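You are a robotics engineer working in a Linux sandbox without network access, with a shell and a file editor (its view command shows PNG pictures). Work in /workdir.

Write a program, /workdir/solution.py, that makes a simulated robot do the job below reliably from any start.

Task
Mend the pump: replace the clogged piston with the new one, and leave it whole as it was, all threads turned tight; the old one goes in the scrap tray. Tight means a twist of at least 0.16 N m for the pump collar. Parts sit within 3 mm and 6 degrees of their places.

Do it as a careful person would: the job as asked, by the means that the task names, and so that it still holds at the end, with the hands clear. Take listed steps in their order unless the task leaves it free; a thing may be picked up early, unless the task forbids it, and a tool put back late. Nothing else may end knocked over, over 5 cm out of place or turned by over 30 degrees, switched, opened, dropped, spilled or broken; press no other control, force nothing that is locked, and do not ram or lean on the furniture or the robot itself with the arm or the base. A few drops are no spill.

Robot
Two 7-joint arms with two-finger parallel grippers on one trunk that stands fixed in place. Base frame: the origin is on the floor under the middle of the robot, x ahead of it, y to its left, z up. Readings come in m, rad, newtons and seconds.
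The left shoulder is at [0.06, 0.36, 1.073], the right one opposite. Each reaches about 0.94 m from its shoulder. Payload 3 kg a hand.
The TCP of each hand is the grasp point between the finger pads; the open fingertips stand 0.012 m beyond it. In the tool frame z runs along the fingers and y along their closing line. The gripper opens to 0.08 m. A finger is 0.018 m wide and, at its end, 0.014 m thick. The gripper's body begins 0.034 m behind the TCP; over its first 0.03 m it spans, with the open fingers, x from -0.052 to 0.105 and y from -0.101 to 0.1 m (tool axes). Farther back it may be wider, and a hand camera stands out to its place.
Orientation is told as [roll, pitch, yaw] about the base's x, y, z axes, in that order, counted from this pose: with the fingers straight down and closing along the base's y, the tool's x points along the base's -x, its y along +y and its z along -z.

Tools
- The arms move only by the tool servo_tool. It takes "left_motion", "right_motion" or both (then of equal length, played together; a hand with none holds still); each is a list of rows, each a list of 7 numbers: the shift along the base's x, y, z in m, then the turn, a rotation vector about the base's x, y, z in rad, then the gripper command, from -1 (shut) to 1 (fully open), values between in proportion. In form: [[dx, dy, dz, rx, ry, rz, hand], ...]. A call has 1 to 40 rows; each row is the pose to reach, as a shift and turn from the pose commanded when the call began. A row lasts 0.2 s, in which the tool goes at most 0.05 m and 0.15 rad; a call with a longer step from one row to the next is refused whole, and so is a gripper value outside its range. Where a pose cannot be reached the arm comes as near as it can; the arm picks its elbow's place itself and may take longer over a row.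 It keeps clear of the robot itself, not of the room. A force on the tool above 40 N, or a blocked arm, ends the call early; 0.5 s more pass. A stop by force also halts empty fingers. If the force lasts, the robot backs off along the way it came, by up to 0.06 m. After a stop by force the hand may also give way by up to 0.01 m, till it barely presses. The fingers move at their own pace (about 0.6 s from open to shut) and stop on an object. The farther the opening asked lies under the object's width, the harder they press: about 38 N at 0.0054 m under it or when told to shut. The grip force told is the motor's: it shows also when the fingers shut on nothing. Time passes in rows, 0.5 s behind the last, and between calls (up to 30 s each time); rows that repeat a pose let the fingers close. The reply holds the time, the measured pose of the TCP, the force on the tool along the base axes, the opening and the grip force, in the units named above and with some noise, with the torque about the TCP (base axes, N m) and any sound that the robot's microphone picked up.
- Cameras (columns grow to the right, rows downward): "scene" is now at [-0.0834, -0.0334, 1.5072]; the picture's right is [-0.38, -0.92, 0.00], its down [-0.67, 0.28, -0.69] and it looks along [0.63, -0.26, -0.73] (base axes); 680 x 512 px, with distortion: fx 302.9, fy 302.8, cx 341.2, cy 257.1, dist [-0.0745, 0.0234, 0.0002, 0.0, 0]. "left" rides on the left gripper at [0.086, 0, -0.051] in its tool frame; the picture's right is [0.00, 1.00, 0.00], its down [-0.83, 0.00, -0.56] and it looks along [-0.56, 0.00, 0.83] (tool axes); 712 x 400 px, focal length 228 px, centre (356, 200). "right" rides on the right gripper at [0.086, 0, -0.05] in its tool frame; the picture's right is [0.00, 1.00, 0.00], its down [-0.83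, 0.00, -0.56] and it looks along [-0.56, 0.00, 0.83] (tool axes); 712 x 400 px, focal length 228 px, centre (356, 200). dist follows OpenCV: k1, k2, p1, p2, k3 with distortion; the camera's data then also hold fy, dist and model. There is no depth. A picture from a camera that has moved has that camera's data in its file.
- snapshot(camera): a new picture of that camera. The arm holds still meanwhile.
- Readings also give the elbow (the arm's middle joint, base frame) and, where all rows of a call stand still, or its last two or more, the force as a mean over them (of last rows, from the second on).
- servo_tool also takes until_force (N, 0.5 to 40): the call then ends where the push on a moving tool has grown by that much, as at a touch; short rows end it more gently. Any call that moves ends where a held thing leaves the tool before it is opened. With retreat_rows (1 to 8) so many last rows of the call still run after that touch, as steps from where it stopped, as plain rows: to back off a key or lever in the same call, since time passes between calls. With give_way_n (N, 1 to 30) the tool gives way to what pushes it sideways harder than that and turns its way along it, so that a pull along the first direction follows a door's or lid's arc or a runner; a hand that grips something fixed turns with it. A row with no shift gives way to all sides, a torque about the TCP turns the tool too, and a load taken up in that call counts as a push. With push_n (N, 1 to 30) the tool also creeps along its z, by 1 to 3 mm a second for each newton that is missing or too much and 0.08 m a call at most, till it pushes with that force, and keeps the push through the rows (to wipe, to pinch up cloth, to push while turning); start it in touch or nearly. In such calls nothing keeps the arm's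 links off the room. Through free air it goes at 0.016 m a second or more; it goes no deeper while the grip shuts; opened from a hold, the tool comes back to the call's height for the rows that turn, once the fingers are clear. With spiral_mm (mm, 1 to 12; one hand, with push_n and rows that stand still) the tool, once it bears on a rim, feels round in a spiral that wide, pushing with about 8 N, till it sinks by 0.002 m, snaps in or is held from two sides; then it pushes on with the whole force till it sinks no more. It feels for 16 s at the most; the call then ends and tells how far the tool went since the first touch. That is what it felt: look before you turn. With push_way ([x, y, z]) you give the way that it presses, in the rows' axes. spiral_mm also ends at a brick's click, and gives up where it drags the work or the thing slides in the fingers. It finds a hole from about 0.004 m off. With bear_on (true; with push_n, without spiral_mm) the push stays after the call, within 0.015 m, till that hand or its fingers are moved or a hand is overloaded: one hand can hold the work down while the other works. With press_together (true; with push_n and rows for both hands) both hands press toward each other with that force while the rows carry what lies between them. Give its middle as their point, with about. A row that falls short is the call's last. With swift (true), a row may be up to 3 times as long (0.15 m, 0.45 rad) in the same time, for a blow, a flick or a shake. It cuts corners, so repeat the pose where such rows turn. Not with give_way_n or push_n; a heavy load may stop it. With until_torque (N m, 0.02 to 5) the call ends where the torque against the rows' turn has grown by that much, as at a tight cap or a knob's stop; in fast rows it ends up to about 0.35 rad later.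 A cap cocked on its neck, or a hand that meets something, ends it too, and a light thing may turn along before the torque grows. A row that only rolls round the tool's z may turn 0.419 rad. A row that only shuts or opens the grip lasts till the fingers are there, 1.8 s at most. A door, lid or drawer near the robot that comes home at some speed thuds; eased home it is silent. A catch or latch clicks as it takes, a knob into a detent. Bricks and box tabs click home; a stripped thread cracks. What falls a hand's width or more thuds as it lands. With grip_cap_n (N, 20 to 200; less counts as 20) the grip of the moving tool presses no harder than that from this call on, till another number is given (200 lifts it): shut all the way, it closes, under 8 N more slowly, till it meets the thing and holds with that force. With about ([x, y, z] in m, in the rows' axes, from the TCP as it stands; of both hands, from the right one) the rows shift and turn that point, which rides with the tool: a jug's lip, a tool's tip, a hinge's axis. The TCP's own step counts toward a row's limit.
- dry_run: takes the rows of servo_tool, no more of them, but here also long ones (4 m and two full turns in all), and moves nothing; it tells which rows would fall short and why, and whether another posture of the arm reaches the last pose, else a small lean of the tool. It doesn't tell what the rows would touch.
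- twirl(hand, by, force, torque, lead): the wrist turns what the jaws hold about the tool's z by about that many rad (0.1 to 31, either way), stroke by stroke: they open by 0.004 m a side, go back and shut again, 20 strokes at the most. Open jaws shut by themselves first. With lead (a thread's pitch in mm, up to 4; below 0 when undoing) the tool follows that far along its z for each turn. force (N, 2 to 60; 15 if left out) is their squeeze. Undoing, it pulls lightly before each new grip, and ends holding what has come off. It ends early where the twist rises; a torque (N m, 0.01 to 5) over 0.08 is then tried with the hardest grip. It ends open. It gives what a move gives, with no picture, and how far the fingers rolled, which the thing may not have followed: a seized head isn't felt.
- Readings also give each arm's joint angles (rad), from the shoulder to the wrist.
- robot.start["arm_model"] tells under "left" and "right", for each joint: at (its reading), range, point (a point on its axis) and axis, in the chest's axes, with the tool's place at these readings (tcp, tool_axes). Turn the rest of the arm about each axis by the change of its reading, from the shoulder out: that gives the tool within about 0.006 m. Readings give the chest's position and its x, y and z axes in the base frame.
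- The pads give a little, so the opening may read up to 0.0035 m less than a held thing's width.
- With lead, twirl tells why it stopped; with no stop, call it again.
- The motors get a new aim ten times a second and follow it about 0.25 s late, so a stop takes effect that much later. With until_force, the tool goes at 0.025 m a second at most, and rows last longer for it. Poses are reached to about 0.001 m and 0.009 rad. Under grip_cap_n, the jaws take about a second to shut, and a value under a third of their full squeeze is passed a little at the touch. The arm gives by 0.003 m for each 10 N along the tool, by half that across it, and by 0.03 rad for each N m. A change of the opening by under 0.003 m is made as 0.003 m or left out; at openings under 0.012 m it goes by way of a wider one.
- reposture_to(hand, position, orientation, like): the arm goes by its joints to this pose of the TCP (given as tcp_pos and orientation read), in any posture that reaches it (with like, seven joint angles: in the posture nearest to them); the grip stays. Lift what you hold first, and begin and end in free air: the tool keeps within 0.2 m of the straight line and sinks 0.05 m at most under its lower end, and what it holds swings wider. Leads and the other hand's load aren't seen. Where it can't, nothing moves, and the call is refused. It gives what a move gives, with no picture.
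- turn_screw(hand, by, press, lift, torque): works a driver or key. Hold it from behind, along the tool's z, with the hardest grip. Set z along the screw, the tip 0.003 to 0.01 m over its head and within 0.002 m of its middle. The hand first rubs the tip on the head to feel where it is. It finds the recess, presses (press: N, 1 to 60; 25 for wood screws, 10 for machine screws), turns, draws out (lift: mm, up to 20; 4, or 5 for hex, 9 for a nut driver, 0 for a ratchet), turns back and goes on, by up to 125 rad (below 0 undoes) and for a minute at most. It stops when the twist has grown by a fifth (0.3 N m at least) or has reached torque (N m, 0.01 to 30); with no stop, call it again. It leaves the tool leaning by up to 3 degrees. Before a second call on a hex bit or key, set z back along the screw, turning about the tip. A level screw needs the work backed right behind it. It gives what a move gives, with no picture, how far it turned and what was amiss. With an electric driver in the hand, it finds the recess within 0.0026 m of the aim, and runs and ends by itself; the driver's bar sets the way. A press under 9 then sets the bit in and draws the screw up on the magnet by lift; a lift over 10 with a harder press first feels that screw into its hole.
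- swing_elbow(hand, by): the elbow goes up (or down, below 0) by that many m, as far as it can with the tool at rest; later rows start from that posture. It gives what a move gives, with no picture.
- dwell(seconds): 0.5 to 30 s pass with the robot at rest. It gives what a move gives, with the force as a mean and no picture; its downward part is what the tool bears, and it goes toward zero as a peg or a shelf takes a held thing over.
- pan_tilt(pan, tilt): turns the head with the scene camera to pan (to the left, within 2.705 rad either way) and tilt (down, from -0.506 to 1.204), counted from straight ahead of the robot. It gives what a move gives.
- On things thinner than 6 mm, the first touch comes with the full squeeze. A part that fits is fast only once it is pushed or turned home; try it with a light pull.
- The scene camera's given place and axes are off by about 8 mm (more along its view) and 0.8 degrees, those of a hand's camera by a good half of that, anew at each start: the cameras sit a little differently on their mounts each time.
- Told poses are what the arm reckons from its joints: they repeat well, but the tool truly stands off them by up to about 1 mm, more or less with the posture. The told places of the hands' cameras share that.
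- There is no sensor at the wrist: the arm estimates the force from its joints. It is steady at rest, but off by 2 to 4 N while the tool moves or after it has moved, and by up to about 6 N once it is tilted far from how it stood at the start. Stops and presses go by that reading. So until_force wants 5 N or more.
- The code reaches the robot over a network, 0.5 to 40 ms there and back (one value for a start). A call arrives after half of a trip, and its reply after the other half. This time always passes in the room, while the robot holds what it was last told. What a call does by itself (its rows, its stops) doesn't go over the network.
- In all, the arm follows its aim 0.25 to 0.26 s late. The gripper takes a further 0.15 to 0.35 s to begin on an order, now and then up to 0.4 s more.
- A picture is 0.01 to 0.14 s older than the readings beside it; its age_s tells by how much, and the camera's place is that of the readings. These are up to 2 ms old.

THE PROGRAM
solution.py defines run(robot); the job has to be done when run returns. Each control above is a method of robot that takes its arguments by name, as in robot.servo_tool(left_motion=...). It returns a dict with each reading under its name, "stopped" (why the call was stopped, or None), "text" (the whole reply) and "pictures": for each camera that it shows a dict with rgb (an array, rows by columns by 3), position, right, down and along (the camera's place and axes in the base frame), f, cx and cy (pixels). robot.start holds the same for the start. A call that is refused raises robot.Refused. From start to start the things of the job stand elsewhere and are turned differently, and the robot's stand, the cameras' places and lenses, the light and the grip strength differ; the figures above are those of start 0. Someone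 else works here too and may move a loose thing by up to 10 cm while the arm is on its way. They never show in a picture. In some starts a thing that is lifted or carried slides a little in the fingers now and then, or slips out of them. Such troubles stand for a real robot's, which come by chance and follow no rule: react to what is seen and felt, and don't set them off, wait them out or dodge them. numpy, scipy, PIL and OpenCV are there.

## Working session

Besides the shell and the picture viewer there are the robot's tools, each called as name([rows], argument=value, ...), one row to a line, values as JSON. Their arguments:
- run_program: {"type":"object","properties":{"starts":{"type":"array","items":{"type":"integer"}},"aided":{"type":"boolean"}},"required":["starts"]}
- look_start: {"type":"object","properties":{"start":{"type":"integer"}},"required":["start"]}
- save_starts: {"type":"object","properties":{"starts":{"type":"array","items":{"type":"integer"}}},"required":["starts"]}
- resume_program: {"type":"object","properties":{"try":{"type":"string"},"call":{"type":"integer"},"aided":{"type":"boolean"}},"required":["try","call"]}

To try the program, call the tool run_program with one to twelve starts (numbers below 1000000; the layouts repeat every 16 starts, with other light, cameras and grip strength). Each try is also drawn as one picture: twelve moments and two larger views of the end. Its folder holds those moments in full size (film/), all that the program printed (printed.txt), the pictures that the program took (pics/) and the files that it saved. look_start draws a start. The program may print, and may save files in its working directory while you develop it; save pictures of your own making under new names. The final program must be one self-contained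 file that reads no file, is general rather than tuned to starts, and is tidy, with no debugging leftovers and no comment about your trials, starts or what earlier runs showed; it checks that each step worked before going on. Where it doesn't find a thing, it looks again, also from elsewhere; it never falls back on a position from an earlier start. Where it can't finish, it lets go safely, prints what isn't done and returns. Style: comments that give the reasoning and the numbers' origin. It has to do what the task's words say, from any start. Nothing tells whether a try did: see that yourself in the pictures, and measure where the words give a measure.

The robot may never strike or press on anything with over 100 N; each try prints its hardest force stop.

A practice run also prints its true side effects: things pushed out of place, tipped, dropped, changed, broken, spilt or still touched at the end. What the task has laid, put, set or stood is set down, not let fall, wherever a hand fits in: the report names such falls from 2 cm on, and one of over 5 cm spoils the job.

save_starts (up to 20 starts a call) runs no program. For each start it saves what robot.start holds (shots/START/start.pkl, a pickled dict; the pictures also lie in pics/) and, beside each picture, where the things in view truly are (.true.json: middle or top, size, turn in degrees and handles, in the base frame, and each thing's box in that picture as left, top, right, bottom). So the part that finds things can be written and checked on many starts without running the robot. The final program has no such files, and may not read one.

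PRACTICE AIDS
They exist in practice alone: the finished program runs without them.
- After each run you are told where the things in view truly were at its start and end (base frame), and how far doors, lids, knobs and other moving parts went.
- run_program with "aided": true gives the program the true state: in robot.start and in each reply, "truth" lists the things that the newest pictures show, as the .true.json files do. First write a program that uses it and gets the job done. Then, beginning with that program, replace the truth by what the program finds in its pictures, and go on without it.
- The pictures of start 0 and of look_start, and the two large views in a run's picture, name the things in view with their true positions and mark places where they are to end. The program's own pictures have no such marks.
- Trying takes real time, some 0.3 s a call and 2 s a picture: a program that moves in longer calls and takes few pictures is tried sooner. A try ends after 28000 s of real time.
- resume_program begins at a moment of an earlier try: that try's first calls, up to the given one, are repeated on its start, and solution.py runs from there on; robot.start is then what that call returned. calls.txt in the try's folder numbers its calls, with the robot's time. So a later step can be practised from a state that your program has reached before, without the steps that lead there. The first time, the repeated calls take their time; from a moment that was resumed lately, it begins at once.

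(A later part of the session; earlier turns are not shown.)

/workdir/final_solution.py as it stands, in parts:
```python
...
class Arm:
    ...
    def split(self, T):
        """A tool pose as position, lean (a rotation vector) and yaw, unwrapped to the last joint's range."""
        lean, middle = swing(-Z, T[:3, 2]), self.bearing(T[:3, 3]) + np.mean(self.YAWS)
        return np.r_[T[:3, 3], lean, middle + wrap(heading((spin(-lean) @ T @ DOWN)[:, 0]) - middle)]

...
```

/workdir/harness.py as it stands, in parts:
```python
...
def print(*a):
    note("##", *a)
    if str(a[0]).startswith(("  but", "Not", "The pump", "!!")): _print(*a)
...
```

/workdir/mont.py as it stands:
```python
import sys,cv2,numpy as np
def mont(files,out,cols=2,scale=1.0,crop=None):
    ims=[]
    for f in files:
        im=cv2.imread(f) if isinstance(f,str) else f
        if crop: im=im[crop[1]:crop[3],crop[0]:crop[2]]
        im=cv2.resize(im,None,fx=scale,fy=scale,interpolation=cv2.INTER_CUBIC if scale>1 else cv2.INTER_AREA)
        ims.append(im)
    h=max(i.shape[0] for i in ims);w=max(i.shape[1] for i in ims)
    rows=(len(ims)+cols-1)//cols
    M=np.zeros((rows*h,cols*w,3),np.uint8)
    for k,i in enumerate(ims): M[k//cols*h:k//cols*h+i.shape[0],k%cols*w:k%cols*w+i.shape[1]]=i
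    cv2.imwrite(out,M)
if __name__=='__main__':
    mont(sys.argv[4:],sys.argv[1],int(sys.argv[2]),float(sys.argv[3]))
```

View /workdir/runs/038_start210/film.png

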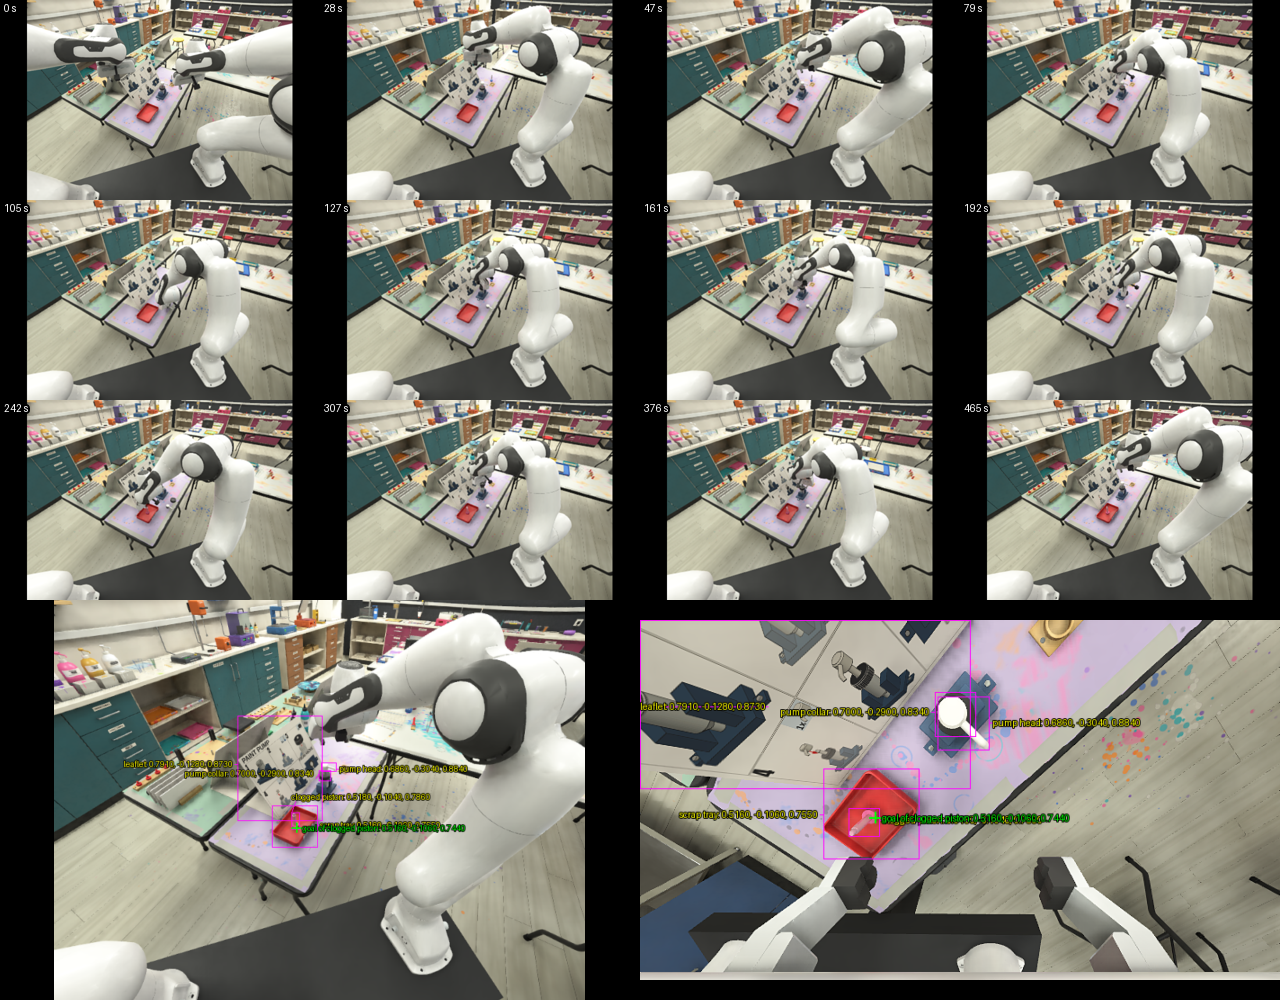

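```bash
cd /workdir && rm -rf src_v6 && cp -r src src_v6 && cp solution.py solution_v6.py && for s in 200 208; do ls runs/038_start$s/pics | grep png | wc -l; done
```

```text
44
47
```

run_program(starts=[212,213,214,215,316,317,318,319,320,321,322,323])

```text
start 212: the program ran to its end; ended at 533 s after 372 calls; force stops 0; side effects: none; picture: runs/039_start212/film.png
truly, at the start (base frame, m): new piston middle [0.827, 0.01, 0.782], turned -38.0 degrees; pump collar middle [0.7, -0.01, 0.834], turned 0.0 degrees; pump head middle [0.7, -0.03, 0.884], turned 0.0 degrees; clogged piston middle [0.7, -0.01, 0.84], turned 0.0 degrees; scrap top [0.44, -0.01, 0.744], turned 0.0 degrees; leaflet middle [0.679, 0.175, 0.873], turned 0.0 degrees; leaflet middle [0.655, 0.401, 0.873], turned -180.0 degrees
truly, at the end (base frame, m): new piston middle [0.701, -0.01, 0.841], turned -136.0 degrees; pump collar middle [0.7, -0.01, 0.834], turned -146.0 degrees; pump head middle [0.7, -0.03, 0.884], turned 0.0 degrees; clogged piston middle [0.44, -0.008, 0.786], turned 26.0 degrees; scrap top [0.44, -0.01, 0.744], turned 0.0 degrees; leaflet middle [0.679, 0.175, 0.873], turned 0.0 degrees; scrap tray middle [0.44, -0.01, 0.755], turned 0.0 degrees; splash guard middle [0.36, 0.543, 0.793], turned -180.0 degrees; splash guard middle [0.36, 0.578, 0.793], turned -180.0 degrees; splash guard middle [0.36, 0.612, 0.793], turned -180.0 degrees; splash guard middle [0.36, 0.647, 0.793], turned -180.0 degrees
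find the pump
take the head off
put the head by
unscrew the collar
put the collar by
put the clogged piston in the tray
  but: stopped in row 4 (right hand): the held thing left the tool; the commanded pose is now the measured one
get clear
put the clogged piston in the tray
  but: stopped in row 4 (right hand): the held thing left the tool; the commanded pose is now the measured one
get clear
put the clogged piston in the tray
put the new piston in
put the collar on
tighten the collar
press the head on
look the work over
The pump is mended and the clogged piston is in the scrap tray.

start 213: the program ran to its end; ended at 439 s after 274 calls; force stops 0; side effects: none; picture: runs/039_start213/film.png
truly, at the start (base frame, m): new piston middle [0.673, -0.159, 0.782], turned 135.0 degrees; pump collar middle [0.7, -0.06, 0.834], turned 0.0 degrees; pump head middle [0.7, -0.08, 0.884], turned 0.0 degrees; clogged piston middle [0.7, -0.06, 0.84], turned 0.0 degrees; scrap top [0.44, -0.06, 0.744], turned 0.0 degrees; leaflet middle [0.655, 0.351, 0.873], turned -180.0 degrees; leaflet middle [0.793, 0.095, 0.873], turned 0.0 degrees
truly, at the end (base frame, m): new piston middle [0.7, -0.06, 0.84], turned 141.0 degrees; pump collar middle [0.7, -0.06, 0.834], turned -150.0 degrees; pump head middle [0.7, -0.08, 0.884], turned 0.0 degrees; clogged piston middle [0.44, -0.059, 0.786], turned 20.0 degrees; scrap top [0.44, -0.06, 0.744], turned 0.0 degrees; leaflet middle [0.793, 0.095, 0.873], turned 0.0 degrees; scrap tray middle [0.44, -0.06, 0.755], turned 0.0 degrees; splash guard middle [0.36, 0.493, 0.793], turned -180.0 degrees; splash guard middle [0.36, 0.528, 0.793], turned -180.0 degrees; splash guard middle [0.36, 0.562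, 0.793], turned -180.0 degrees; splash guard middle [0.36, 0.597, 0.793], turned -180.0 degrees
find the pump
take the head off
put the head by
unscrew the collar
put the collar by
put the clogged piston in the tray
put the new piston in
put the collar on
tighten the collar
press the head on
look the work over
The pump is mended and the clogged piston is in the scrap tray.

start 214: the program ran to its end; ended at 455 s after 303 calls; force stops 0; side effects: none; picture: runs/039_start214/film.png
truly, at the start (base frame, m): new piston middle [0.917, -0.451, 0.782], turned -111.0 degrees; pump collar middle [0.771, -0.219, 0.834], turned -45.0 degrees; pump head middle [0.757, -0.233, 0.884], turned -45.0 degrees; clogged piston middle [0.771, -0.219, 0.84], turned -45.0 degrees; scrap top [0.587, -0.035, 0.744], turned -45.0 degrees; scrap tray middle [0.587, -0.035, 0.755], turned -45.0 degrees
truly, at the end (base frame, m): new piston middle [0.771, -0.219, 0.84], turned 161.0 degrees; pump collar middle [0.771, -0.219, 0.834], turned 169.0 degrees; pump head middle [0.757, -0.233, 0.884], turned -46.0 degrees; clogged piston middle [0.588, -0.032, 0.786], turned -34.0 degrees; scrap top [0.587, -0.035, 0.744], turned -45.0 degrees; leaflet middle [0.898, -0.08, 0.873], turned -46.0 degrees; scrap tray middle [0.587, -0.035, 0.755], turned -45.0 degrees
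find the pump
take the head off
put the head by
unscrew the collar
put the collar by
put the clogged piston in the tray
put the new piston in
put the collar on
tighten the collar
press the head on
look the work over
The pump is mended and the clogged piston is in the scrap tray.

start 215: the program ran to its end; ended at 442 s after 279 calls; force stops 0; side effects: none; picture: runs/039_start215/film.png
truly, at the start (base frame, m): new piston middle [0.771, -0.29, 0.782], turned 175.0 degrees; pump collar middle [0.7, -0.21, 0.834], turned 0.0 degrees; pump head middle [0.7, -0.23, 0.884], turned 0.0 degrees; clogged piston middle [0.7, -0.21, 0.84], turned 0.0 degrees; scrap top [0.44, -0.21, 0.744], turned 0.0 degrees; leaflet middle [0.6, -0.017, 0.873], turned 1.0 degrees; scrap tray middle [0.44, -0.21, 0.755], turned 0.0 degrees; leaflet middle [0.655, 0.201, 0.873], turned -180.0 degrees
truly, at the end (base frame, m): new piston middle [0.7, -0.21, 0.841], turned -154.0 degrees; pump collar middle [0.7, -0.21, 0.834], turned -148.0 degrees; pump head middle [0.7, -0.23, 0.884], turned 0.0 degrees; clogged piston middle [0.44, -0.209, 0.786], turned 6.0 degrees; scrap top [0.44, -0.21, 0.744], turned 0.0 degrees; leaflet middle [0.6, -0.017, 0.873], turned 1.0 degrees; scrap tray middle [0.44, -0.21, 0.755], turned 0.0 degrees; splash guard middle [0.36, 0.447, 0.793], turned -180.0 degrees; splash guard middle [0.36, 0.412, 0.793], turned -180.0 degrees; splash guard middle [0.36, 0.378, 0.793], turned -180.0 degrees; splash guard middle [0.36, 0.343, 0.793], turned -180.0 degrees
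find the pump
take the head off
put the head by
unscrew the collar
put the collar by
put the clogged piston in the tray
put the new piston in
put the collar on
tighten the collar
press the head on
look the work over
The pump is mended and the clogged piston is in the scrap tray.

start 316: the program ran to its end; ended at 439 s after 273 calls; force stops 0; side effects: none; picture: runs/039_start316/film.png
truly, at the start (base frame, m): new piston middle [0.81, -0.057, 0.782], turned 133.0 degrees; pump collar middle [0.7, -0.01, 0.834], turned 0.0 degrees; pump head middle [0.7, -0.03, 0.884], turned 0.0 degrees; clogged piston middle [0.7, -0.01, 0.84], turned 0.0 degrees; scrap top [0.44, -0.01, 0.744], turned 0.0 degrees; leaflet middle [0.621, 0.176, 0.873], turned 2.0 degrees; scrap tray middle [0.44, -0.01, 0.755], turned 0.0 degrees; leaflet middle [0.655, 0.401, 0.873], turned -180.0 degrees
truly, at the end (base frame, m): pump collar middle [0.7, -0.01, 0.834], turned -143.0 degrees; pump head middle [0.7, -0.03, 0.884], turned -1.0 degrees; clogged piston middle [0.44, -0.007, 0.786], turned 10.0 degrees; scrap top [0.44, -0.01, 0.744], turned 0.0 degrees; leaflet middle [0.621, 0.176, 0.873], turned 2.0 degrees; scrap tray middle [0.44, -0.01, 0.755], turned 0.0 degrees; splash guard middle [0.36, 0.543, 0.793], turned -180.0 degrees; splash guard middle [0.36, 0.578, 0.793], turned -180.0 degrees; splash guard middle [0.36, 0.612, 0.793], turned -180.0 degrees; splash guard middle [0.36, 0.647, 0.793], turned -180.0 degrees
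find the pump
take the head off
put the head by
unscrew the collar
put the collar by
put the clogged piston in the tray
put the new piston in
put the collar on
tighten the collar
press the head on
look the work over
The pump is mended and the clogged piston is in the scrap tray.

start 317: the program ran to its end; ended at 562 s after 346 calls; force stops 0; side effects: none; picture: runs/039_start317/film.png
truly, at the start (base frame, m): new piston middle [0.795, -0.023, 0.756], turned -100.0 degrees; pump collar middle [0.7, -0.01, 0.834], turned 0.0 degrees; pump head middle [0.7, -0.03, 0.884], turned 0.0 degrees; clogged piston middle [0.7, -0.01, 0.84], turned 0.0 degrees; scrap top [0.44, -0.01, 0.744], turned 0.0 degrees; leaflet middle [0.669, 0.182, 0.873], turned -1.0 degrees; leaflet middle [0.655, 0.401, 0.873], turned -180.0 degrees; scrap tray middle [0.44, -0.01, 0.755], turned 0.0 degrees
truly, at the end (base frame, m): new piston middle [0.7, -0.01, 0.841], turned 41.0 degrees; pump collar middle [0.7, -0.01, 0.834], turned -143.0 degrees; pump head middle [0.7, -0.03, 0.884], turned 0.0 degrees; clogged piston middle [0.439, -0.008, 0.786], turned 10.0 degrees; scrap top [0.44, -0.01, 0.744], turned 0.0 degrees; leaflet middle [0.669, 0.182, 0.873], turned -1.0 degrees; scrap tray middle [0.44, -0.01, 0.755], turned 0.0 degrees; splash guard middle [0.36, 0.543, 0.793], turned -180.0 degrees; splash guard middle [0.36, 0.578, 0.793], turned -180.0 degrees; splash guard middle [0.36, 0.612, 0.793], turned -180.0 degrees; splash guard middle [0.36, 0.647, 0.793], turned -180.0 degrees
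find the pump
take the head off
put the head by
unscrew the collar
put the collar by
put the clogged piston in the tray
put the new piston in
put the collar on
tighten the collar
press the head on
  but: the head is no longer where it was
get clear
press the head on
look the work over
The pump is mended and the clogged piston is in the scrap tray.

start 318: the program ran to its end; ended at 439 s after 281 calls; force stops 0; side effects: none; picture: runs/039_start318/film.png
truly, at the start (base frame, m): new piston middle [0.71, -0.215, 0.782], turned 64.0 degrees; pump collar middle [0.7, -0.11, 0.834], turned 0.0 degrees; pump head middle [0.7, -0.13, 0.884], turned 0.0 degrees; clogged piston middle [0.7, -0.11, 0.84], turned 0.0 degrees; scrap top [0.44, -0.11, 0.744], turned 0.0 degrees; leaflet middle [0.751, 0.085, 0.873], turned -1.0 degrees; leaflet middle [0.655, 0.301, 0.873], turned -180.0 degrees
truly, at the end (base frame, m): new piston middle [0.7, -0.11, 0.841], turned 59.0 degrees; pump collar middle [0.7, -0.11, 0.834], turned -145.0 degrees; pump head middle [0.7, -0.13, 0.884], turned 0.0 degrees; clogged piston middle [0.439, -0.111, 0.786], turned 11.0 degrees; scrap top [0.44, -0.11, 0.744], turned 0.0 degrees; leaflet middle [0.751, 0.085, 0.873], turned -1.0 degrees; scrap tray middle [0.44, -0.11, 0.755], turned 0.0 degrees; splash guard middle [0.36, 0.512, 0.793], turned -180.0 degrees; splash guard middle [0.36, 0.478, 0.793], turned -180.0 degrees; splash guard middle [0.36, 0.547, 0.793], turned -180.0 degrees; splash guard middle [0.36, 0.443, 0.793], turned -180.0 degrees
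find the pump
take the head off
put the head by
unscrew the collar
put the collar by
put the clogged piston in the tray
put the new piston in
put the collar on
tighten the collar
press the head on
look the work over
The pump is mended and the clogged piston is in the scrap tray.

start 319: the program ran to its end; ended at 442 s after 274 calls; force stops 0; side effects: none; picture: runs/039_start319/film.png
truly, at the start (base frame, m): new piston middle [0.841, -0.011, 0.782], turned -38.0 degrees; pump collar middle [0.7, -0.06, 0.834], turned 0.0 degrees; pump head middle [0.7, -0.08, 0.884], turned 0.0 degrees; clogged piston middle [0.7, -0.06, 0.84], turned 0.0 degrees; scrap top [0.44, -0.06, 0.744], turned 0.0 degrees; leaflet middle [0.719, 0.127, 0.873], turned 0.0 degrees; leaflet middle [0.655, 0.351, 0.873], turned -180.0 degrees
truly, at the end (base frame, m): new piston middle [0.7, -0.059, 0.841], turned -156.0 degrees; pump collar middle [0.7, -0.06, 0.834], turned -149.0 degrees; pump head middle [0.7, -0.08, 0.884], turned 0.0 degrees; clogged piston middle [0.439, -0.06, 0.786], turned 20.0 degrees; scrap top [0.44, -0.06, 0.744], turned 0.0 degrees; leaflet middle [0.719, 0.127, 0.873], turned 0.0 degrees; scrap tray middle [0.44, -0.06, 0.755], turned 0.0 degrees; splash guard middle [0.36, 0.493, 0.793], turned -180.0 degrees; splash guard middle [0.36, 0.528, 0.793], turned -180.0 degrees; splash guard middle [0.36, 0.562, 0.793], turned -180.0 degrees; splash guard middle [0.36, 0.597, 0.793], turned -180.0 degrees
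find the pump
take the head off
put the head by
unscrew the collar
put the collar by
put the clogged piston in the tray
put the new piston in
put the collar on
tighten the collar
press the head on
look the work over
The pump is mended and the clogged piston is in the scrap tray.

start 320: the program ran to its end; ended at 446 s after 272 calls; force stops 0; side effects: none; picture: runs/039_start320/film.png
truly, at the start (base frame, m): new piston middle [0.851, -0.356, 0.782], turned -106.0 degrees; pump collar middle [0.75, -0.21, 0.834], turned 0.0 degrees; pump head middle [0.75, -0.23, 0.884], turned 0.0 degrees; clogged piston middle [0.75, -0.21, 0.84], turned 0.0 degrees; scrap top [0.49, -0.21, 0.744], turned 0.0 degrees; leaflet middle [0.671, -0.022, 0.873], turned 1.0 degrees; leaflet middle [0.705, 0.201, 0.873], turned 180.0 degrees; scrap tray middle [0.49, -0.21, 0.755], turned 0.0 degrees
truly, at the end (base frame, m): new piston middle [0.749, -0.21, 0.841], turned -95.0 degrees; pump collar middle [0.75, -0.21, 0.834], turned -139.0 degrees; pump head middle [0.75, -0.23, 0.884], turned 0.0 degrees; clogged piston middle [0.489, -0.211, 0.786], turned 10.0 degrees; scrap top [0.49, -0.21, 0.744], turned 0.0 degrees; leaflet middle [0.671, -0.022, 0.873], turned 1.0 degrees; scrap tray middle [0.49, -0.21, 0.755], turned 0.0 degrees; splash guard middle [0.41, 0.447, 0.793], turned 180.0 degrees; splash guard middle [0.41, 0.412, 0.793], turned 180.0 degrees; splash guard middle [0.41, 0.377, 0.793], turned 180.0 degrees; splash guard middle [0.41, 0.342, 0.793], turned 180.0 degrees
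find the pump
take the head off
put the head by
unscrew the collar
put the collar by
put the clogged piston in the tray
put the new piston in
put the collar on
tighten the collar
press the head on
look the work over
The pump is mended and the clogged piston is in the scrap tray.

start 321: the program ran to its end; ended at 444 s after 292 calls; force stops 0; side effects: none; picture: runs/039_start321/film.png
truly, at the start (base frame, m): new piston middle [0.671, -0.096, 0.782], turned 163.0 degrees; pump collar middle [0.75, -0.01, 0.834], turned 0.0 degrees; pump head middle [0.75, -0.03, 0.884], turned 0.0 degrees; clogged piston middle [0.75, -0.01, 0.84], turned 0.0 degrees; scrap top [0.49, -0.01, 0.744], turned 0.0 degrees; leaflet middle [0.729, 0.175, 0.873], turned 3.0 degrees; scrap tray middle [0.49, -0.01, 0.755], turned 0.0 degrees; leaflet middle [0.705, 0.401, 0.873], turned -180.0 degrees
truly, at the end (base frame, m): new piston middle [0.75, -0.01, 0.84], turned 162.0 degrees; pump collar middle [0.75, -0.01, 0.834], turned -150.0 degrees; pump head middle [0.75, -0.03, 0.884], turned 0.0 degrees; clogged piston middle [0.49, -0.009, 0.786], turned 21.0 degrees; scrap top [0.49, -0.01, 0.744], turned 0.0 degrees; leaflet middle [0.729, 0.175, 0.873], turned 3.0 degrees; scrap tray middle [0.49, -0.01, 0.755], turned 0.0 degrees; splash guard middle [0.41, 0.543, 0.793], turned -180.0 degrees; splash guard middle [0.41, 0.578, 0.793], turned -180.0 degrees; splash guard middle [0.41, 0.612, 0.793], turned -180.0 degrees; splash guard middle [0.41, 0.647, 0.793], turned -180.0 degrees
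find the pump
take the head off
put the head by
unscrew the collar
put the collar by
put the clogged piston in the tray
put the new piston in
put the collar on
tighten the collar
press the head on
look the work over
The pump is mended and the clogged piston is in the scrap tray.

start 322: the program ran to its end; ended at 439 s after 280 calls; force stops 0; side effects: none; picture: runs/039_start322/film.png
truly, at the start (base frame, m): new piston middle [0.891, -0.462, 0.782], turned 105.0 degrees; pump collar middle [0.7, -0.29, 0.834], turned -45.0 degrees; pump head middle [0.686, -0.304, 0.884], turned -45.0 degrees; clogged piston middle [0.7, -0.29, 0.84], turned -45.0 degrees; scrap top [0.516, -0.106, 0.744], turned -45.0 degrees; scrap tray middle [0.516, -0.106, 0.755], turned -45.0 degrees; leaflet middle [0.791, -0.128, 0.873], turned -46.0 degrees
truly, at the end (base frame, m): new piston middle [0.701, -0.29, 0.841], turned -43.0 degrees; pump collar middle [0.7, -0.29, 0.834], turned 169.0 degrees; pump head middle [0.686, -0.304, 0.884], turned -46.0 degrees; clogged piston middle [0.518, -0.104, 0.786], turned -25.0 degrees; scrap top [0.516, -0.106, 0.744], turned -45.0 degrees; leaflet middle [0.791, -0.128, 0.873], turned -46.0 degrees; scrap tray middle [0.516, -0.106, 0.755], turned -45.0 degrees
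find the pump
take the head off
put the head by
unscrew the collar
put the collar by
put the clogged piston in the tray
put the new piston in
put the collar on
tighten the collar
press the head on
look the work over
The pump is mended and the clogged piston is in the scrap tray.

start 323: the program ran to its end; ended at 537 s after 351 calls; force stops 0; side effects: none; picture: runs/039_start323/film.png
truly, at the start (base frame, m): new piston middle [0.855, -0.22, 0.782], turned -111.0 degrees; pump collar middle [0.7, -0.11, 0.834], turned 0.0 degrees; pump head middle [0.7, -0.13, 0.884], turned 0.0 degrees; clogged piston middle [0.7, -0.11, 0.84], turned 0.0 degrees; scrap top [0.44, -0.11, 0.744], turned 0.0 degrees; scrap tray middle [0.44, -0.11, 0.755], turned 0.0 degrees; leaflet middle [0.706, 0.085, 0.873], turned -1.0 degrees
truly, at the end (base frame, m): pump collar middle [0.7, -0.11, 0.834], turned -146.0 degrees; pump head middle [0.7, -0.13, 0.884], turned -1.0 degrees; clogged piston middle [0.44, -0.109, 0.786], turned 11.0 degrees; scrap top [0.44, -0.11, 0.744], turned 0.0 degrees; leaflet middle [0.706, 0.085, 0.873], turned -1.0 degrees; scrap tray middle [0.44, -0.11, 0.755], turned 0.0 degrees; splash guard middle [0.36, 0.512, 0.793], turned 180.0 degrees; splash guard middle [0.36, 0.477, 0.793], turned 180.0 degrees; splash guard middle [0.36, 0.547, 0.793], turned 180.0 degrees; splash guard middle [0.36, 0.442, 0.793], turned 180.0 degrees
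find the pump
take the head off
put the head by
unscrew the collar
put the collar by
put the clogged piston in the tray
put the new piston in
  but: the new piston sits badly in the fingers
get clear
put the new piston in
put the collar on
tighten the collar
press the head on
look the work over
The pump is mended and the clogged piston is in the scrap tray.
```

```bash
cd /workdir && python3 - <<'EOF'
import glob,cv2
from mont import mont
def F(run): return sorted((f for f in glob.glob(f'runs/{run}/pics/*.png') if not f.split('/')[-1].startswith('000')),key=lambda f:int(f.split('/')[-1].split('_')[0]))
a,b=F('039_start316'),F('039_start323');print(len(a),len(b))
sel=[a[23],a[26],a[-6],a[-3]]+b[21:27]+[b[-11],b[-3]]
ims=[]
for f in sel:
    im=cv2.imread(f)[:,100:612].copy();cv2.putText(im,f.split('/')[1][-3:]+' '+f.split('/')[-1][:-10],(5,24),0,0.8,(0,0,255),2);ims.append(im)
mont(ims,'v/a.png',4,0.66)
EOF
```

```text
36 46
```

View /workdir/v/a.png

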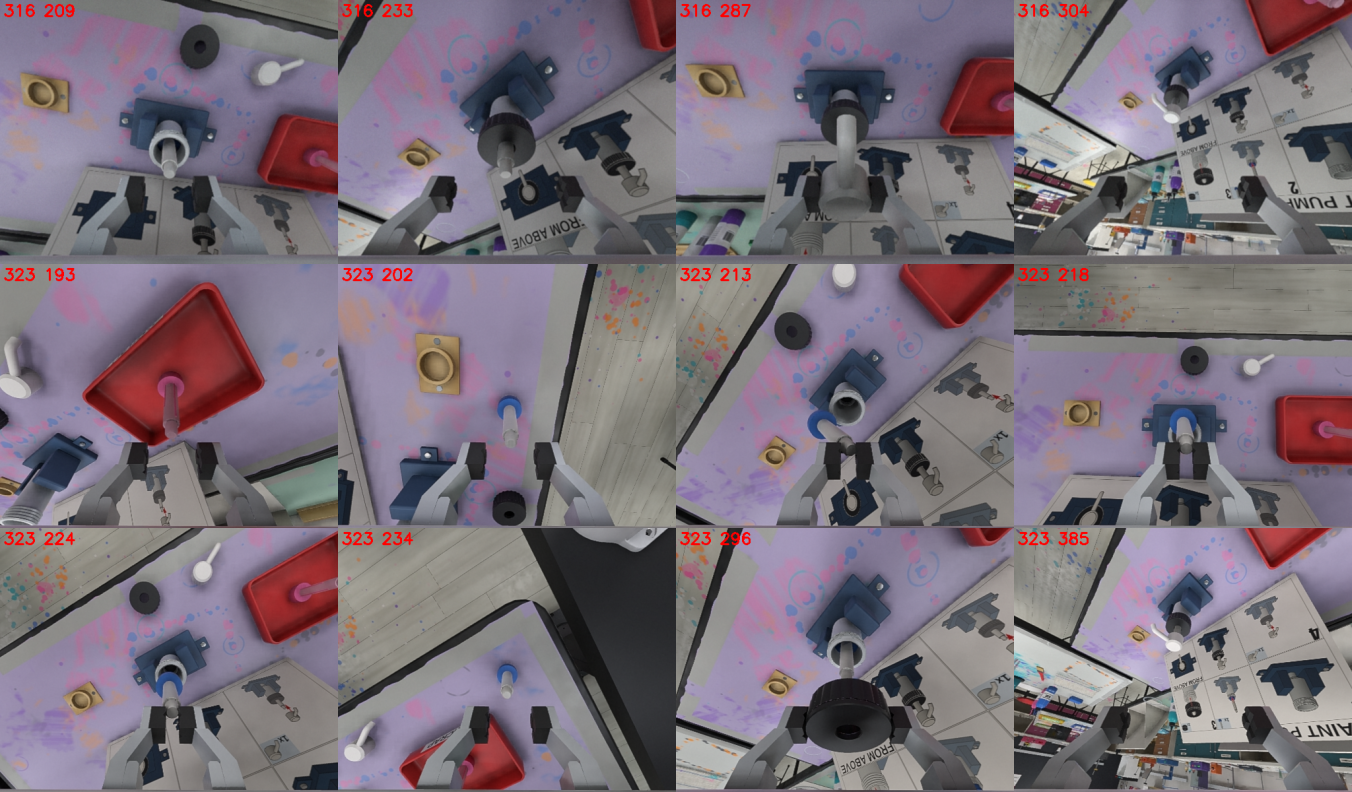

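run_program(starts=[5009,5010,5011,5012,5013,5014,5015,5016,5017,5018,5019,5021])

```text
start 5009: the program ran to its end; ended at 447 s after 276 calls; force stops 0; side effects: none; picture: runs/040_start5009/film.png
truly, at the start (base frame, m): new piston middle [0.671, -0.097, 0.782], turned 163.0 degrees; pump collar middle [0.75, -0.01, 0.834], turned 0.0 degrees; pump head middle [0.75, -0.03, 0.884], turned 0.0 degrees; clogged piston middle [0.75, -0.01, 0.84], turned 0.0 degrees; scrap top [0.49, -0.01, 0.744], turned 0.0 degrees; scrap tray middle [0.49, -0.01, 0.755], turned 0.0 degrees; leaflet middle [0.729, 0.175, 0.873], turned 3.0 degrees; leaflet middle [0.705, 0.401, 0.873], turned 180.0 degrees
truly, at the end (base frame, m): new piston middle [0.75, -0.01, 0.841], turned 165.0 degrees; pump collar middle [0.75, -0.01, 0.834], turned 166.0 degrees; pump head middle [0.75, -0.03, 0.884], turned 0.0 degrees; clogged piston middle [0.49, -0.009, 0.786], turned 20.0 degrees; scrap top [0.49, -0.01, 0.744], turned 0.0 degrees; leaflet middle [0.729, 0.175, 0.873], turned 3.0 degrees; scrap tray middle [0.49, -0.01, 0.755], turned 0.0 degrees; splash guard middle [0.41, 0.542, 0.793], turned 180.0 degrees; splash guard middle [0.41, 0.577, 0.793], turned 180.0 degrees; splash guard middle [0.41, 0.612, 0.793], turned 180.0 degrees; splash guard middle [0.41, 0.647, 0.793], turned 180.0 degrees
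find the pump
take the head off
put the head by
unscrew the collar
put the collar by
put the clogged piston in the tray
put the new piston in
put the collar on
tighten the collar
press the head on
look the work over
The pump is mended and the clogged piston is in the scrap tray.

start 5010: the program ran to its end; ended at 454 s after 275 calls; force stops 0; side effects: none; picture: runs/040_start5010/film.png
truly, at the start (base frame, m): new piston middle [0.891, -0.462, 0.782], turned 105.0 degrees; pump collar middle [0.7, -0.29, 0.834], turned -45.0 degrees; pump head middle [0.686, -0.304, 0.884], turned -45.0 degrees; clogged piston middle [0.7, -0.29, 0.84], turned -45.0 degrees; scrap top [0.516, -0.106, 0.744], turned -45.0 degrees; leaflet middle [0.791, -0.128, 0.873], turned -46.0 degrees; scrap tray middle [0.516, -0.106, 0.755], turned -45.0 degrees
truly, at the end (base frame, m): new piston middle [0.7, -0.29, 0.84], turned -39.0 degrees; pump collar middle [0.7, -0.29, 0.834], turned 170.0 degrees; pump head middle [0.686, -0.304, 0.884], turned -45.0 degrees; clogged piston middle [0.519, -0.104, 0.786], turned -25.0 degrees; scrap top [0.516, -0.106, 0.744], turned -45.0 degrees; leaflet middle [0.791, -0.128, 0.873], turned -46.0 degrees; scrap tray middle [0.516, -0.106, 0.755], turned -45.0 degrees
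find the pump
take the head off
put the head by
unscrew the collar
put the collar by
put the clogged piston in the tray
put the new piston in
put the collar on
tighten the collar
press the head on
look the work over
The pump is mended and the clogged piston is in the scrap tray.

start 5011: the program ran to its end; ended at 437 s after 275 calls; force stops 0; side effects: none; picture: runs/040_start5011/film.png
truly, at the start (base frame, m): new piston middle [0.855, -0.22, 0.782], turned -111.0 degrees; pump collar middle [0.7, -0.11, 0.834], turned 0.0 degrees; pump head middle [0.7, -0.13, 0.884], turned 0.0 degrees; clogged piston middle [0.7, -0.11, 0.84], turned 0.0 degrees; scrap top [0.44, -0.11, 0.744], turned 0.0 degrees; leaflet middle [0.706, 0.085, 0.873], turned -1.0 degrees; leaflet middle [0.655, 0.301, 0.873], turned -180.0 degrees; scrap tray middle [0.44, -0.11, 0.755], turned 0.0 degrees
truly, at the end (base frame, m): new piston middle [0.7, -0.11, 0.841], turned 106.0 degrees; pump collar middle [0.7, -0.11, 0.834], turned -145.0 degrees; pump head middle [0.7, -0.13, 0.884], turned 0.0 degrees; clogged piston middle [0.439, -0.11, 0.786], turned 10.0 degrees; scrap top [0.44, -0.11, 0.744], turned 0.0 degrees; leaflet middle [0.706, 0.085, 0.873], turned -1.0 degrees; scrap tray middle [0.44, -0.11, 0.755], turned 0.0 degrees; splash guard middle [0.36, 0.512, 0.793], turned -180.0 degrees; splash guard middle [0.36, 0.478, 0.793], turned -180.0 degrees; splash guard middle [0.36, 0.547, 0.793], turned -180.0 degrees; splash guard middle [0.36, 0.443, 0.793], turned -180.0 degrees
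find the pump
take the head off
put the head by
unscrew the collar
put the collar by
put the clogged piston in the tray
put the new piston in
put the collar on
tighten the collar
press the head on
look the work over
The pump is mended and the clogged piston is in the scrap tray.

start 5012: the program ran to its end; ended at 434 s after 274 calls; force stops 0; side effects: none; picture: runs/040_start5012/film.png
truly, at the start (base frame, m): new piston middle [0.827, 0.01, 0.782], turned -38.0 degrees; pump collar middle [0.7, -0.01, 0.834], turned 0.0 degrees; pump head middle [0.7, -0.03, 0.884], turned 0.0 degrees; clogged piston middle [0.7, -0.01, 0.84], turned 0.0 degrees; scrap top [0.44, -0.01, 0.744], turned 0.0 degrees; leaflet middle [0.679, 0.175, 0.873], turned 0.0 degrees; leaflet middle [0.655, 0.401, 0.873], turned -180.0 degrees; scrap tray middle [0.44, -0.01, 0.755], turned 0.0 degrees
truly, at the end (base frame, m): new piston middle [0.7, -0.01, 0.841], turned -136.0 degrees; pump collar middle [0.7, -0.01, 0.834], turned -141.0 degrees; pump head middle [0.7, -0.03, 0.884], turned 0.0 degrees; clogged piston middle [0.438, -0.008, 0.786], turned 10.0 degrees; scrap top [0.44, -0.01, 0.744], turned 0.0 degrees; leaflet middle [0.679, 0.175, 0.873], turned 0.0 degrees; scrap tray middle [0.44, -0.01, 0.755], turned 0.0 degrees; splash guard middle [0.36, 0.543, 0.793], turned -180.0 degrees; splash guard middle [0.36, 0.578, 0.793], turned -180.0 degrees; splash guard middle [0.36, 0.612, 0.793], turned -180.0 degrees; splash guard middle [0.36, 0.647, 0.793], turned -180.0 degrees
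find the pump
take the head off
put the head by
unscrew the collar
put the collar by
put the clogged piston in the tray
put the new piston in
put the collar on
tighten the collar
press the head on
look the work over
The pump is mended and the clogged piston is in the scrap tray.

start 5013: the program ran to its end; ended at 445 s after 272 calls; force stops 0; side effects: none; picture: runs/040_start5013/film.png
truly, at the start (base frame, m): new piston middle [0.672, -0.159, 0.782], turned 135.0 degrees; pump collar middle [0.7, -0.06, 0.834], turned 0.0 degrees; pump head middle [0.7, -0.08, 0.884], turned 0.0 degrees; clogged piston middle [0.7, -0.06, 0.84], turned 0.0 degrees; scrap top [0.44, -0.06, 0.744], turned 0.0 degrees; scrap tray middle [0.44, -0.06, 0.755], turned 0.0 degrees; leaflet middle [0.655, 0.351, 0.873], turned 180.0 degrees; leaflet middle [0.793, 0.095, 0.873], turned 0.0 degrees
truly, at the end (base frame, m): new piston middle [0.7, -0.06, 0.841], turned 141.0 degrees; pump collar middle [0.7, -0.06, 0.834], turned -79.0 degrees; pump head middle [0.7, -0.08, 0.884], turned 0.0 degrees; clogged piston middle [0.439, -0.059, 0.786], turned 20.0 degrees; scrap top [0.44, -0.06, 0.744], turned 0.0 degrees; leaflet middle [0.793, 0.095, 0.873], turned 0.0 degrees; scrap tray middle [0.44, -0.06, 0.755], turned 0.0 degrees; splash guard middle [0.36, 0.492, 0.793], turned 180.0 degrees; splash guard middle [0.36, 0.527, 0.793], turned 180.0 degrees; splash guard middle [0.36, 0.562, 0.793], turned 180.0 degrees; splash guard middle [0.36, 0.597, 0.793], turned 180.0 degrees
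find the pump
take the head off
put the head by
unscrew the collar
put the collar by
put the clogged piston in the tray
put the new piston in
put the collar on
tighten the collar
press the head on
look the work over
The pump is mended and the clogged piston is in the scrap tray.

start 5014: the program ran to its end; ended at 38 s after 17 calls; force stops 0; side effects: none; picture: runs/040_start5014/film.png
truly, at the start (base frame, m): new piston middle [0.917, -0.451, 0.782], turned -111.0 degrees; pump collar middle [0.771, -0.219, 0.834], turned -45.0 degrees; pump head middle [0.757, -0.233, 0.884], turned -45.0 degrees; clogged piston middle [0.771, -0.219, 0.84], turned -45.0 degrees; scrap top [0.587, -0.035, 0.744], turned -45.0 degrees; scrap tray middle [0.587, -0.035, 0.755], turned -45.0 degrees; leaflet middle [0.898, -0.08, 0.873], turned -46.0 degrees
truly, at the end (base frame, m): new piston middle [0.917, -0.451, 0.782], turned -111.0 degrees; pump collar middle [0.771, -0.219, 0.834], turned -45.0 degrees; pump head middle [0.757, -0.233, 0.884], turned -45.0 degrees; clogged piston middle [0.771, -0.219, 0.84], turned -45.0 degrees; scrap top [0.587, -0.035, 0.744], turned -45.0 degrees
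find the pump
Not finished, because the pump is not to be seen. Still to do: find the pump, and all after it.

start 5015: the program ran to its end; ended at 439 s after 274 calls; force stops 0; side effects: none; picture: runs/040_start5015/film.png
truly, at the start (base frame, m): new piston middle [0.771, -0.29, 0.782], turned 175.0 degrees; pump collar middle [0.7, -0.21, 0.834], turned 0.0 degrees; pump head middle [0.7, -0.23, 0.884], turned 0.0 degrees; clogged piston middle [0.7, -0.21, 0.84], turned 0.0 degrees; scrap top [0.44, -0.21, 0.744], turned 0.0 degrees; leaflet middle [0.6, -0.018, 0.873], turned 0.0 degrees; leaflet middle [0.655, 0.201, 0.873], turned 180.0 degrees; scrap tray middle [0.44, -0.21, 0.755], turned 0.0 degrees
truly, at the end (base frame, m): new piston middle [0.7, -0.211, 0.841], turned -160.0 degrees; pump collar middle [0.7, -0.21, 0.834], turned -140.0 degrees; pump head middle [0.7, -0.23, 0.884], turned 0.0 degrees; clogged piston middle [0.44, -0.211, 0.786], turned 10.0 degrees; scrap top [0.44, -0.21, 0.744], turned 0.0 degrees; leaflet middle [0.6, -0.018, 0.873], turned 0.0 degrees; scrap tray middle [0.44, -0.21, 0.755], turned 0.0 degrees; splash guard middle [0.36, 0.447, 0.793], turned 180.0 degrees; splash guard middle [0.36, 0.412, 0.793], turned 180.0 degrees; splash guard middle [0.36, 0.377, 0.793], turned 180.0 degrees; splash guard middle [0.36, 0.342, 0.793], turned 180.0 degrees
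find the pump
take the head off
put the head by
unscrew the collar
put the collar by
put the clogged piston in the tray
put the new piston in
put the collar on
tighten the collar
press the head on
look the work over
The pump is mended and the clogged piston is in the scrap tray.

start 5016: the program ran to its end; ended at 459 s after 299 calls; force stops 0; side effects: none; picture: runs/040_start5016/film.png
truly, at the start (base frame, m): new piston middle [0.764, -0.144, 0.782], turned -147.0 degrees; pump collar middle [0.7, -0.06, 0.834], turned 0.0 degrees; pump head middle [0.7, -0.08, 0.884], turned 0.0 degrees; clogged piston middle [0.7, -0.06, 0.84], turned 0.0 degrees; scrap top [0.44, -0.06, 0.744], turned 0.0 degrees; leaflet middle [0.701, 0.127, 0.873], turned 3.0 degrees; leaflet middle [0.655, 0.351, 0.873], turned 180.0 degrees; scrap tray middle [0.44, -0.06, 0.755], turned 0.0 degrees
truly, at the end (base frame, m): new piston middle [0.7, -0.06, 0.841], turned -101.0 degrees; pump collar middle [0.7, -0.06, 0.834], turned 143.0 degrees; pump head middle [0.7, -0.08, 0.884], turned 0.0 degrees; clogged piston middle [0.439, -0.059, 0.786], turned 21.0 degrees; scrap top [0.44, -0.06, 0.744], turned 0.0 degrees; leaflet middle [0.701, 0.127, 0.873], turned 3.0 degrees; scrap tray middle [0.44, -0.06, 0.755], turned 0.0 degrees; splash guard middle [0.36, 0.492, 0.793], turned 180.0 degrees; splash guard middle [0.36, 0.527, 0.793], turned 180.0 degrees; splash guard middle [0.36, 0.562, 0.793], turned 180.0 degrees; splash guard middle [0.36, 0.597, 0.793], turned 180.0 degrees
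find the pump
take the head off
put the head by
unscrew the collar
put the collar by
put the clogged piston in the tray
put the new piston in
put the collar on
  but: the collar is no longer where it was
get clear
put the collar on
tighten the collar
press the head on
look the work over
The pump is mended and the clogged piston is in the scrap tray.

start 5017: the program ran to its end; ended at 444 s after 275 calls; force stops 0; side effects: none; picture: runs/040_start5017/film.png
truly, at the start (base frame, m): new piston middle [0.859, 0.037, 0.782], turned -146.0 degrees; pump collar middle [0.7, -0.01, 0.834], turned 0.0 degrees; pump head middle [0.7, -0.03, 0.884], turned 0.0 degrees; clogged piston middle [0.7, -0.01, 0.84], turned 0.0 degrees; scrap top [0.44, -0.01, 0.744], turned 0.0 degrees; leaflet middle [0.684, 0.181, 0.873], turned 1.0 degrees; leaflet middle [0.655, 0.401, 0.873], turned -180.0 degrees; scrap tray middle [0.44, -0.01, 0.755], turned 0.0 degrees
truly, at the end (base frame, m): new piston middle [0.7, -0.01, 0.841], turned 128.0 degrees; pump collar middle [0.7, -0.01, 0.834], turned -146.0 degrees; pump head middle [0.7, -0.03, 0.884], turned -1.0 degrees; clogged piston middle [0.44, -0.008, 0.786], turned 10.0 degrees; scrap top [0.44, -0.01, 0.744], turned 0.0 degrees; leaflet middle [0.684, 0.181, 0.873], turned 1.0 degrees; scrap tray middle [0.44, -0.01, 0.755], turned 0.0 degrees; splash guard middle [0.36, 0.543, 0.793], turned -180.0 degrees; splash guard middle [0.36, 0.578, 0.793], turned -180.0 degrees; splash guard middle [0.36, 0.612, 0.793], turned -180.0 degrees; splash guard middle [0.36, 0.647, 0.793], turned -180.0 degrees
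find the pump
take the head off
put the head by
unscrew the collar
put the collar by
put the clogged piston in the tray
put the new piston in
put the collar on
tighten the collar
press the head on
look the work over
The pump is mended and the clogged piston is in the scrap tray.

start 5018: the program ran to its end; ended at 441 s after 281 calls; force stops 0; side effects: none; picture: runs/040_start5018/film.png
truly, at the start (base frame, m): new piston middle [0.791, -0.565, 0.782], turned 118.0 degrees; pump collar middle [0.7, -0.29, 0.834], turned -45.0 degrees; pump head middle [0.686, -0.304, 0.884], turned -45.0 degrees; clogged piston middle [0.7, -0.29, 0.84], turned -45.0 degrees; scrap top [0.516, -0.106, 0.744], turned -45.0 degrees; scrap tray middle [0.516, -0.106, 0.755], turned -45.0 degrees; leaflet middle [0.821, -0.14, 0.873], turned -44.0 degrees
truly, at the end (base frame, m): new piston middle [0.7, -0.29, 0.841], turned 142.0 degrees; pump collar middle [0.7, -0.29, 0.834], turned 169.0 degrees; pump head middle [0.686, -0.304, 0.884], turned -46.0 degrees; clogged piston middle [0.518, -0.104, 0.786], turned -26.0 degrees; scrap top [0.516, -0.106, 0.744], turned -45.0 degrees; leaflet middle [0.821, -0.14, 0.873], turned -44.0 degrees; scrap tray middle [0.516, -0.106, 0.755], turned -45.0 degrees
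find the pump
take the head off
put the head by
unscrew the collar
put the collar by
put the clogged piston in the tray
put the new piston in
put the collar on
tighten the collar
press the head on
look the work over
The pump is mended and the clogged piston is in the scrap tray.

start 5019: the program ran to its end; ended at 432 s after 273 calls; force stops 0; side effects: none; picture: runs/040_start5019/film.png
truly, at the start (base frame, m): new piston middle [0.824, -0.252, 0.782], turned -31.0 degrees; pump collar middle [0.7, -0.16, 0.834], turned 0.0 degrees; pump head middle [0.7, -0.18, 0.884], turned 0.0 degrees; clogged piston middle [0.7, -0.16, 0.84], turned 0.0 degrees; scrap top [0.44, -0.16, 0.744], turned 0.0 degrees; scrap tray middle [0.44, -0.16, 0.755], turned 0.0 degrees; leaflet middle [0.655, 0.251, 0.873], turned -180.0 degrees; leaflet middle [0.744, 0.025, 0.873], turned -3.0 degrees
truly, at the end (base frame, m): new piston middle [0.7, -0.16, 0.84], turned -24.0 degrees; pump collar middle [0.7, -0.16, 0.834], turned -151.0 degrees; pump head middle [0.7, -0.18, 0.884], turned 0.0 degrees; clogged piston middle [0.44, -0.16, 0.786], turned 10.0 degrees; scrap top [0.44, -0.16, 0.744], turned 0.0 degrees; leaflet middle [0.744, 0.025, 0.873], turned -3.0 degrees; scrap tray middle [0.44, -0.16, 0.755], turned 0.0 degrees; splash guard middle [0.36, 0.497, 0.793], turned -180.0 degrees; splash guard middle [0.36, 0.462, 0.793], turned -180.0 degrees; splash guard middle [0.36, 0.428, 0.793], turned -180.0 degrees; splash guard middle [0.36, 0.393, 0.793], turned -180.0 degrees
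find the pump
take the head off
put the head by
unscrew the collar
put the collar by
put the clogged piston in the tray
put the new piston in
put the collar on
tighten the collar
press the head on
look the work over
The pump is mended and the clogged piston is in the scrap tray.

start 5021: the program ran to its end; ended at 516 s after 315 calls; force stops 0; side effects: none; picture: runs/040_start5021/film.png
truly, at the start (base frame, m): new piston middle [0.795, -0.023, 0.756], turned -100.0 degrees; pump collar middle [0.7, -0.01, 0.834], turned 0.0 degrees; pump head middle [0.7, -0.03, 0.884], turned 0.0 degrees; clogged piston middle [0.7, -0.01, 0.84], turned 0.0 degrees; scrap top [0.44, -0.01, 0.744], turned 0.0 degrees; leaflet middle [0.669, 0.182, 0.873], turned -1.0 degrees; leaflet middle [0.655, 0.401, 0.873], turned -180.0 degrees; scrap tray middle [0.44, -0.01, 0.755], turned 0.0 degrees
truly, at the end (base frame, m): new piston middle [0.7, -0.009, 0.841], turned 100.0 degrees; pump collar middle [0.7, -0.01, 0.834], turned -145.0 degrees; pump head middle [0.7, -0.03, 0.884], turned -1.0 degrees; clogged piston middle [0.439, -0.009, 0.786], turned 10.0 degrees; scrap top [0.44, -0.01, 0.744], turned 0.0 degrees; leaflet middle [0.669, 0.182, 0.873], turned -1.0 degrees; scrap tray middle [0.44, -0.01, 0.755], turned 0.0 degrees; splash guard middle [0.36, 0.543, 0.793], turned -180.0 degrees; splash guard middle [0.36, 0.578, 0.793], turned -180.0 degrees; splash guard middle [0.36, 0.612, 0.793], turned -180.0 degrees; splash guard middle [0.36, 0.647, 0.793], turned -180.0 degrees
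find the pump
take the head off
put the head by
unscrew the collar
put the collar by
put the clogged piston in the tray
put the new piston in
put the collar on
tighten the collar
press the head on
look the work over
The pump is mended and the clogged piston is in the scrap tray.
```

```bash
cd /workdir && cat vt.py | head -30; ls runs/040_start5014/pics; cat runs/040_start5014/pics/$(ls runs/040_start5014/pics | grep json | tail -1) | head -c 700; python3 - <<'EOF'
import glob,cv2
from mont import mont
def F(run): return sorted((f for f in glob.glob(f'runs/{run}/pics/*.png') if not f.split('/')[-1].startswith('000')),key=lambda f:int(f.split('/')[-1].split('_')[0]))
mont(F('040_start5014')[:6],'v/a.png',2,0.9)
EOF
```

```text
import numpy as np,cv2,json,glob
from mont import mont
def load(f):
    f=f.replace('.png','').replace('.json','')
    d=json.load(open(f+'.json'))
    for k in ('position','right','down','along'): d[k]=np.array(d[k])
    d['rgb']=cv2.imread(f+'.png')[:,:,::-1].copy()
    return d
def proj(c,P):
    P=np.atleast_2d(P)-c['position']
    z=P@c['along'];x=P@c['right']/z;y=P@c['down']/z
    if 'dist' in c:
        k=c['dist'];r2=x*x+y*y;g=1+k[0]*r2+k[1]*r2*r2
        x,y=x*g+2*k[2]*x*y+k[3]*(r2+2*x*x),y*g+k[2]*(r2+2*y*y)+2*k[3]*x*y
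    return np.stack([c['cx']+c['f']*x,c['cy']+c.get('fy',c['f'])*y],1)
def ray(c,u,v):
    x,y=(u-c['cx'])/c['f'],(v-c['cy'])/c.get('fy',c['f'])
    if 'dist' in c:
        x,y=cv2.undistortPoints(np.array([[[x,y]]],float),np.eye(3),np.array(c['dist'],float))[0,0]
    d=c['along']+x*c['right']+y*c['down'];return d/np.linalg.norm(d)
def onz(c,u,v,z):
    d=ray(c,u,v);return c['position']+d*(z-c['position'][2])/d[2]
def tri(obs):
    A=np.zeros((3,3));b=np.zeros(3)
    for c,u,v in obs:
        d=ray(c,u,v);M=np.eye(3)-np.outer(d,d);A+=M;b+=M@c['position']
    return np.linalg.solve(A,b)
def circ(x,y,z,r,n=60):
    a=np.linspace(0,2*np.pi,n);return np.stack([x+r*np.cos(a),y+r*np.sin(a),z+0*a],1)
def zoom(c,centre,half=70,s=5,curves=(),flip=False,grid=False,gamma=1.0):
000_left.json
000_left.png
000_right.json
000_right.png
000_scene.json
000_scene.png
007_right.json
007_right.png
009_right.json
009_right.png
012_right.json
012_right.png
016_right.json
016_right.png
018_right.json
018_right.png
021_right.json
021_right.png
{"position": [0.5351, -0.3093, 1.251], "right": [-0.106, 0.9944, -0.0], "down": [0.8244, 0.0879, 0.5592], "along": [0.556, 0.0593, -0.8291], "f": 227.8, "cx": 356.0, "cy": 200.0, "age_s": 0.026}
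```

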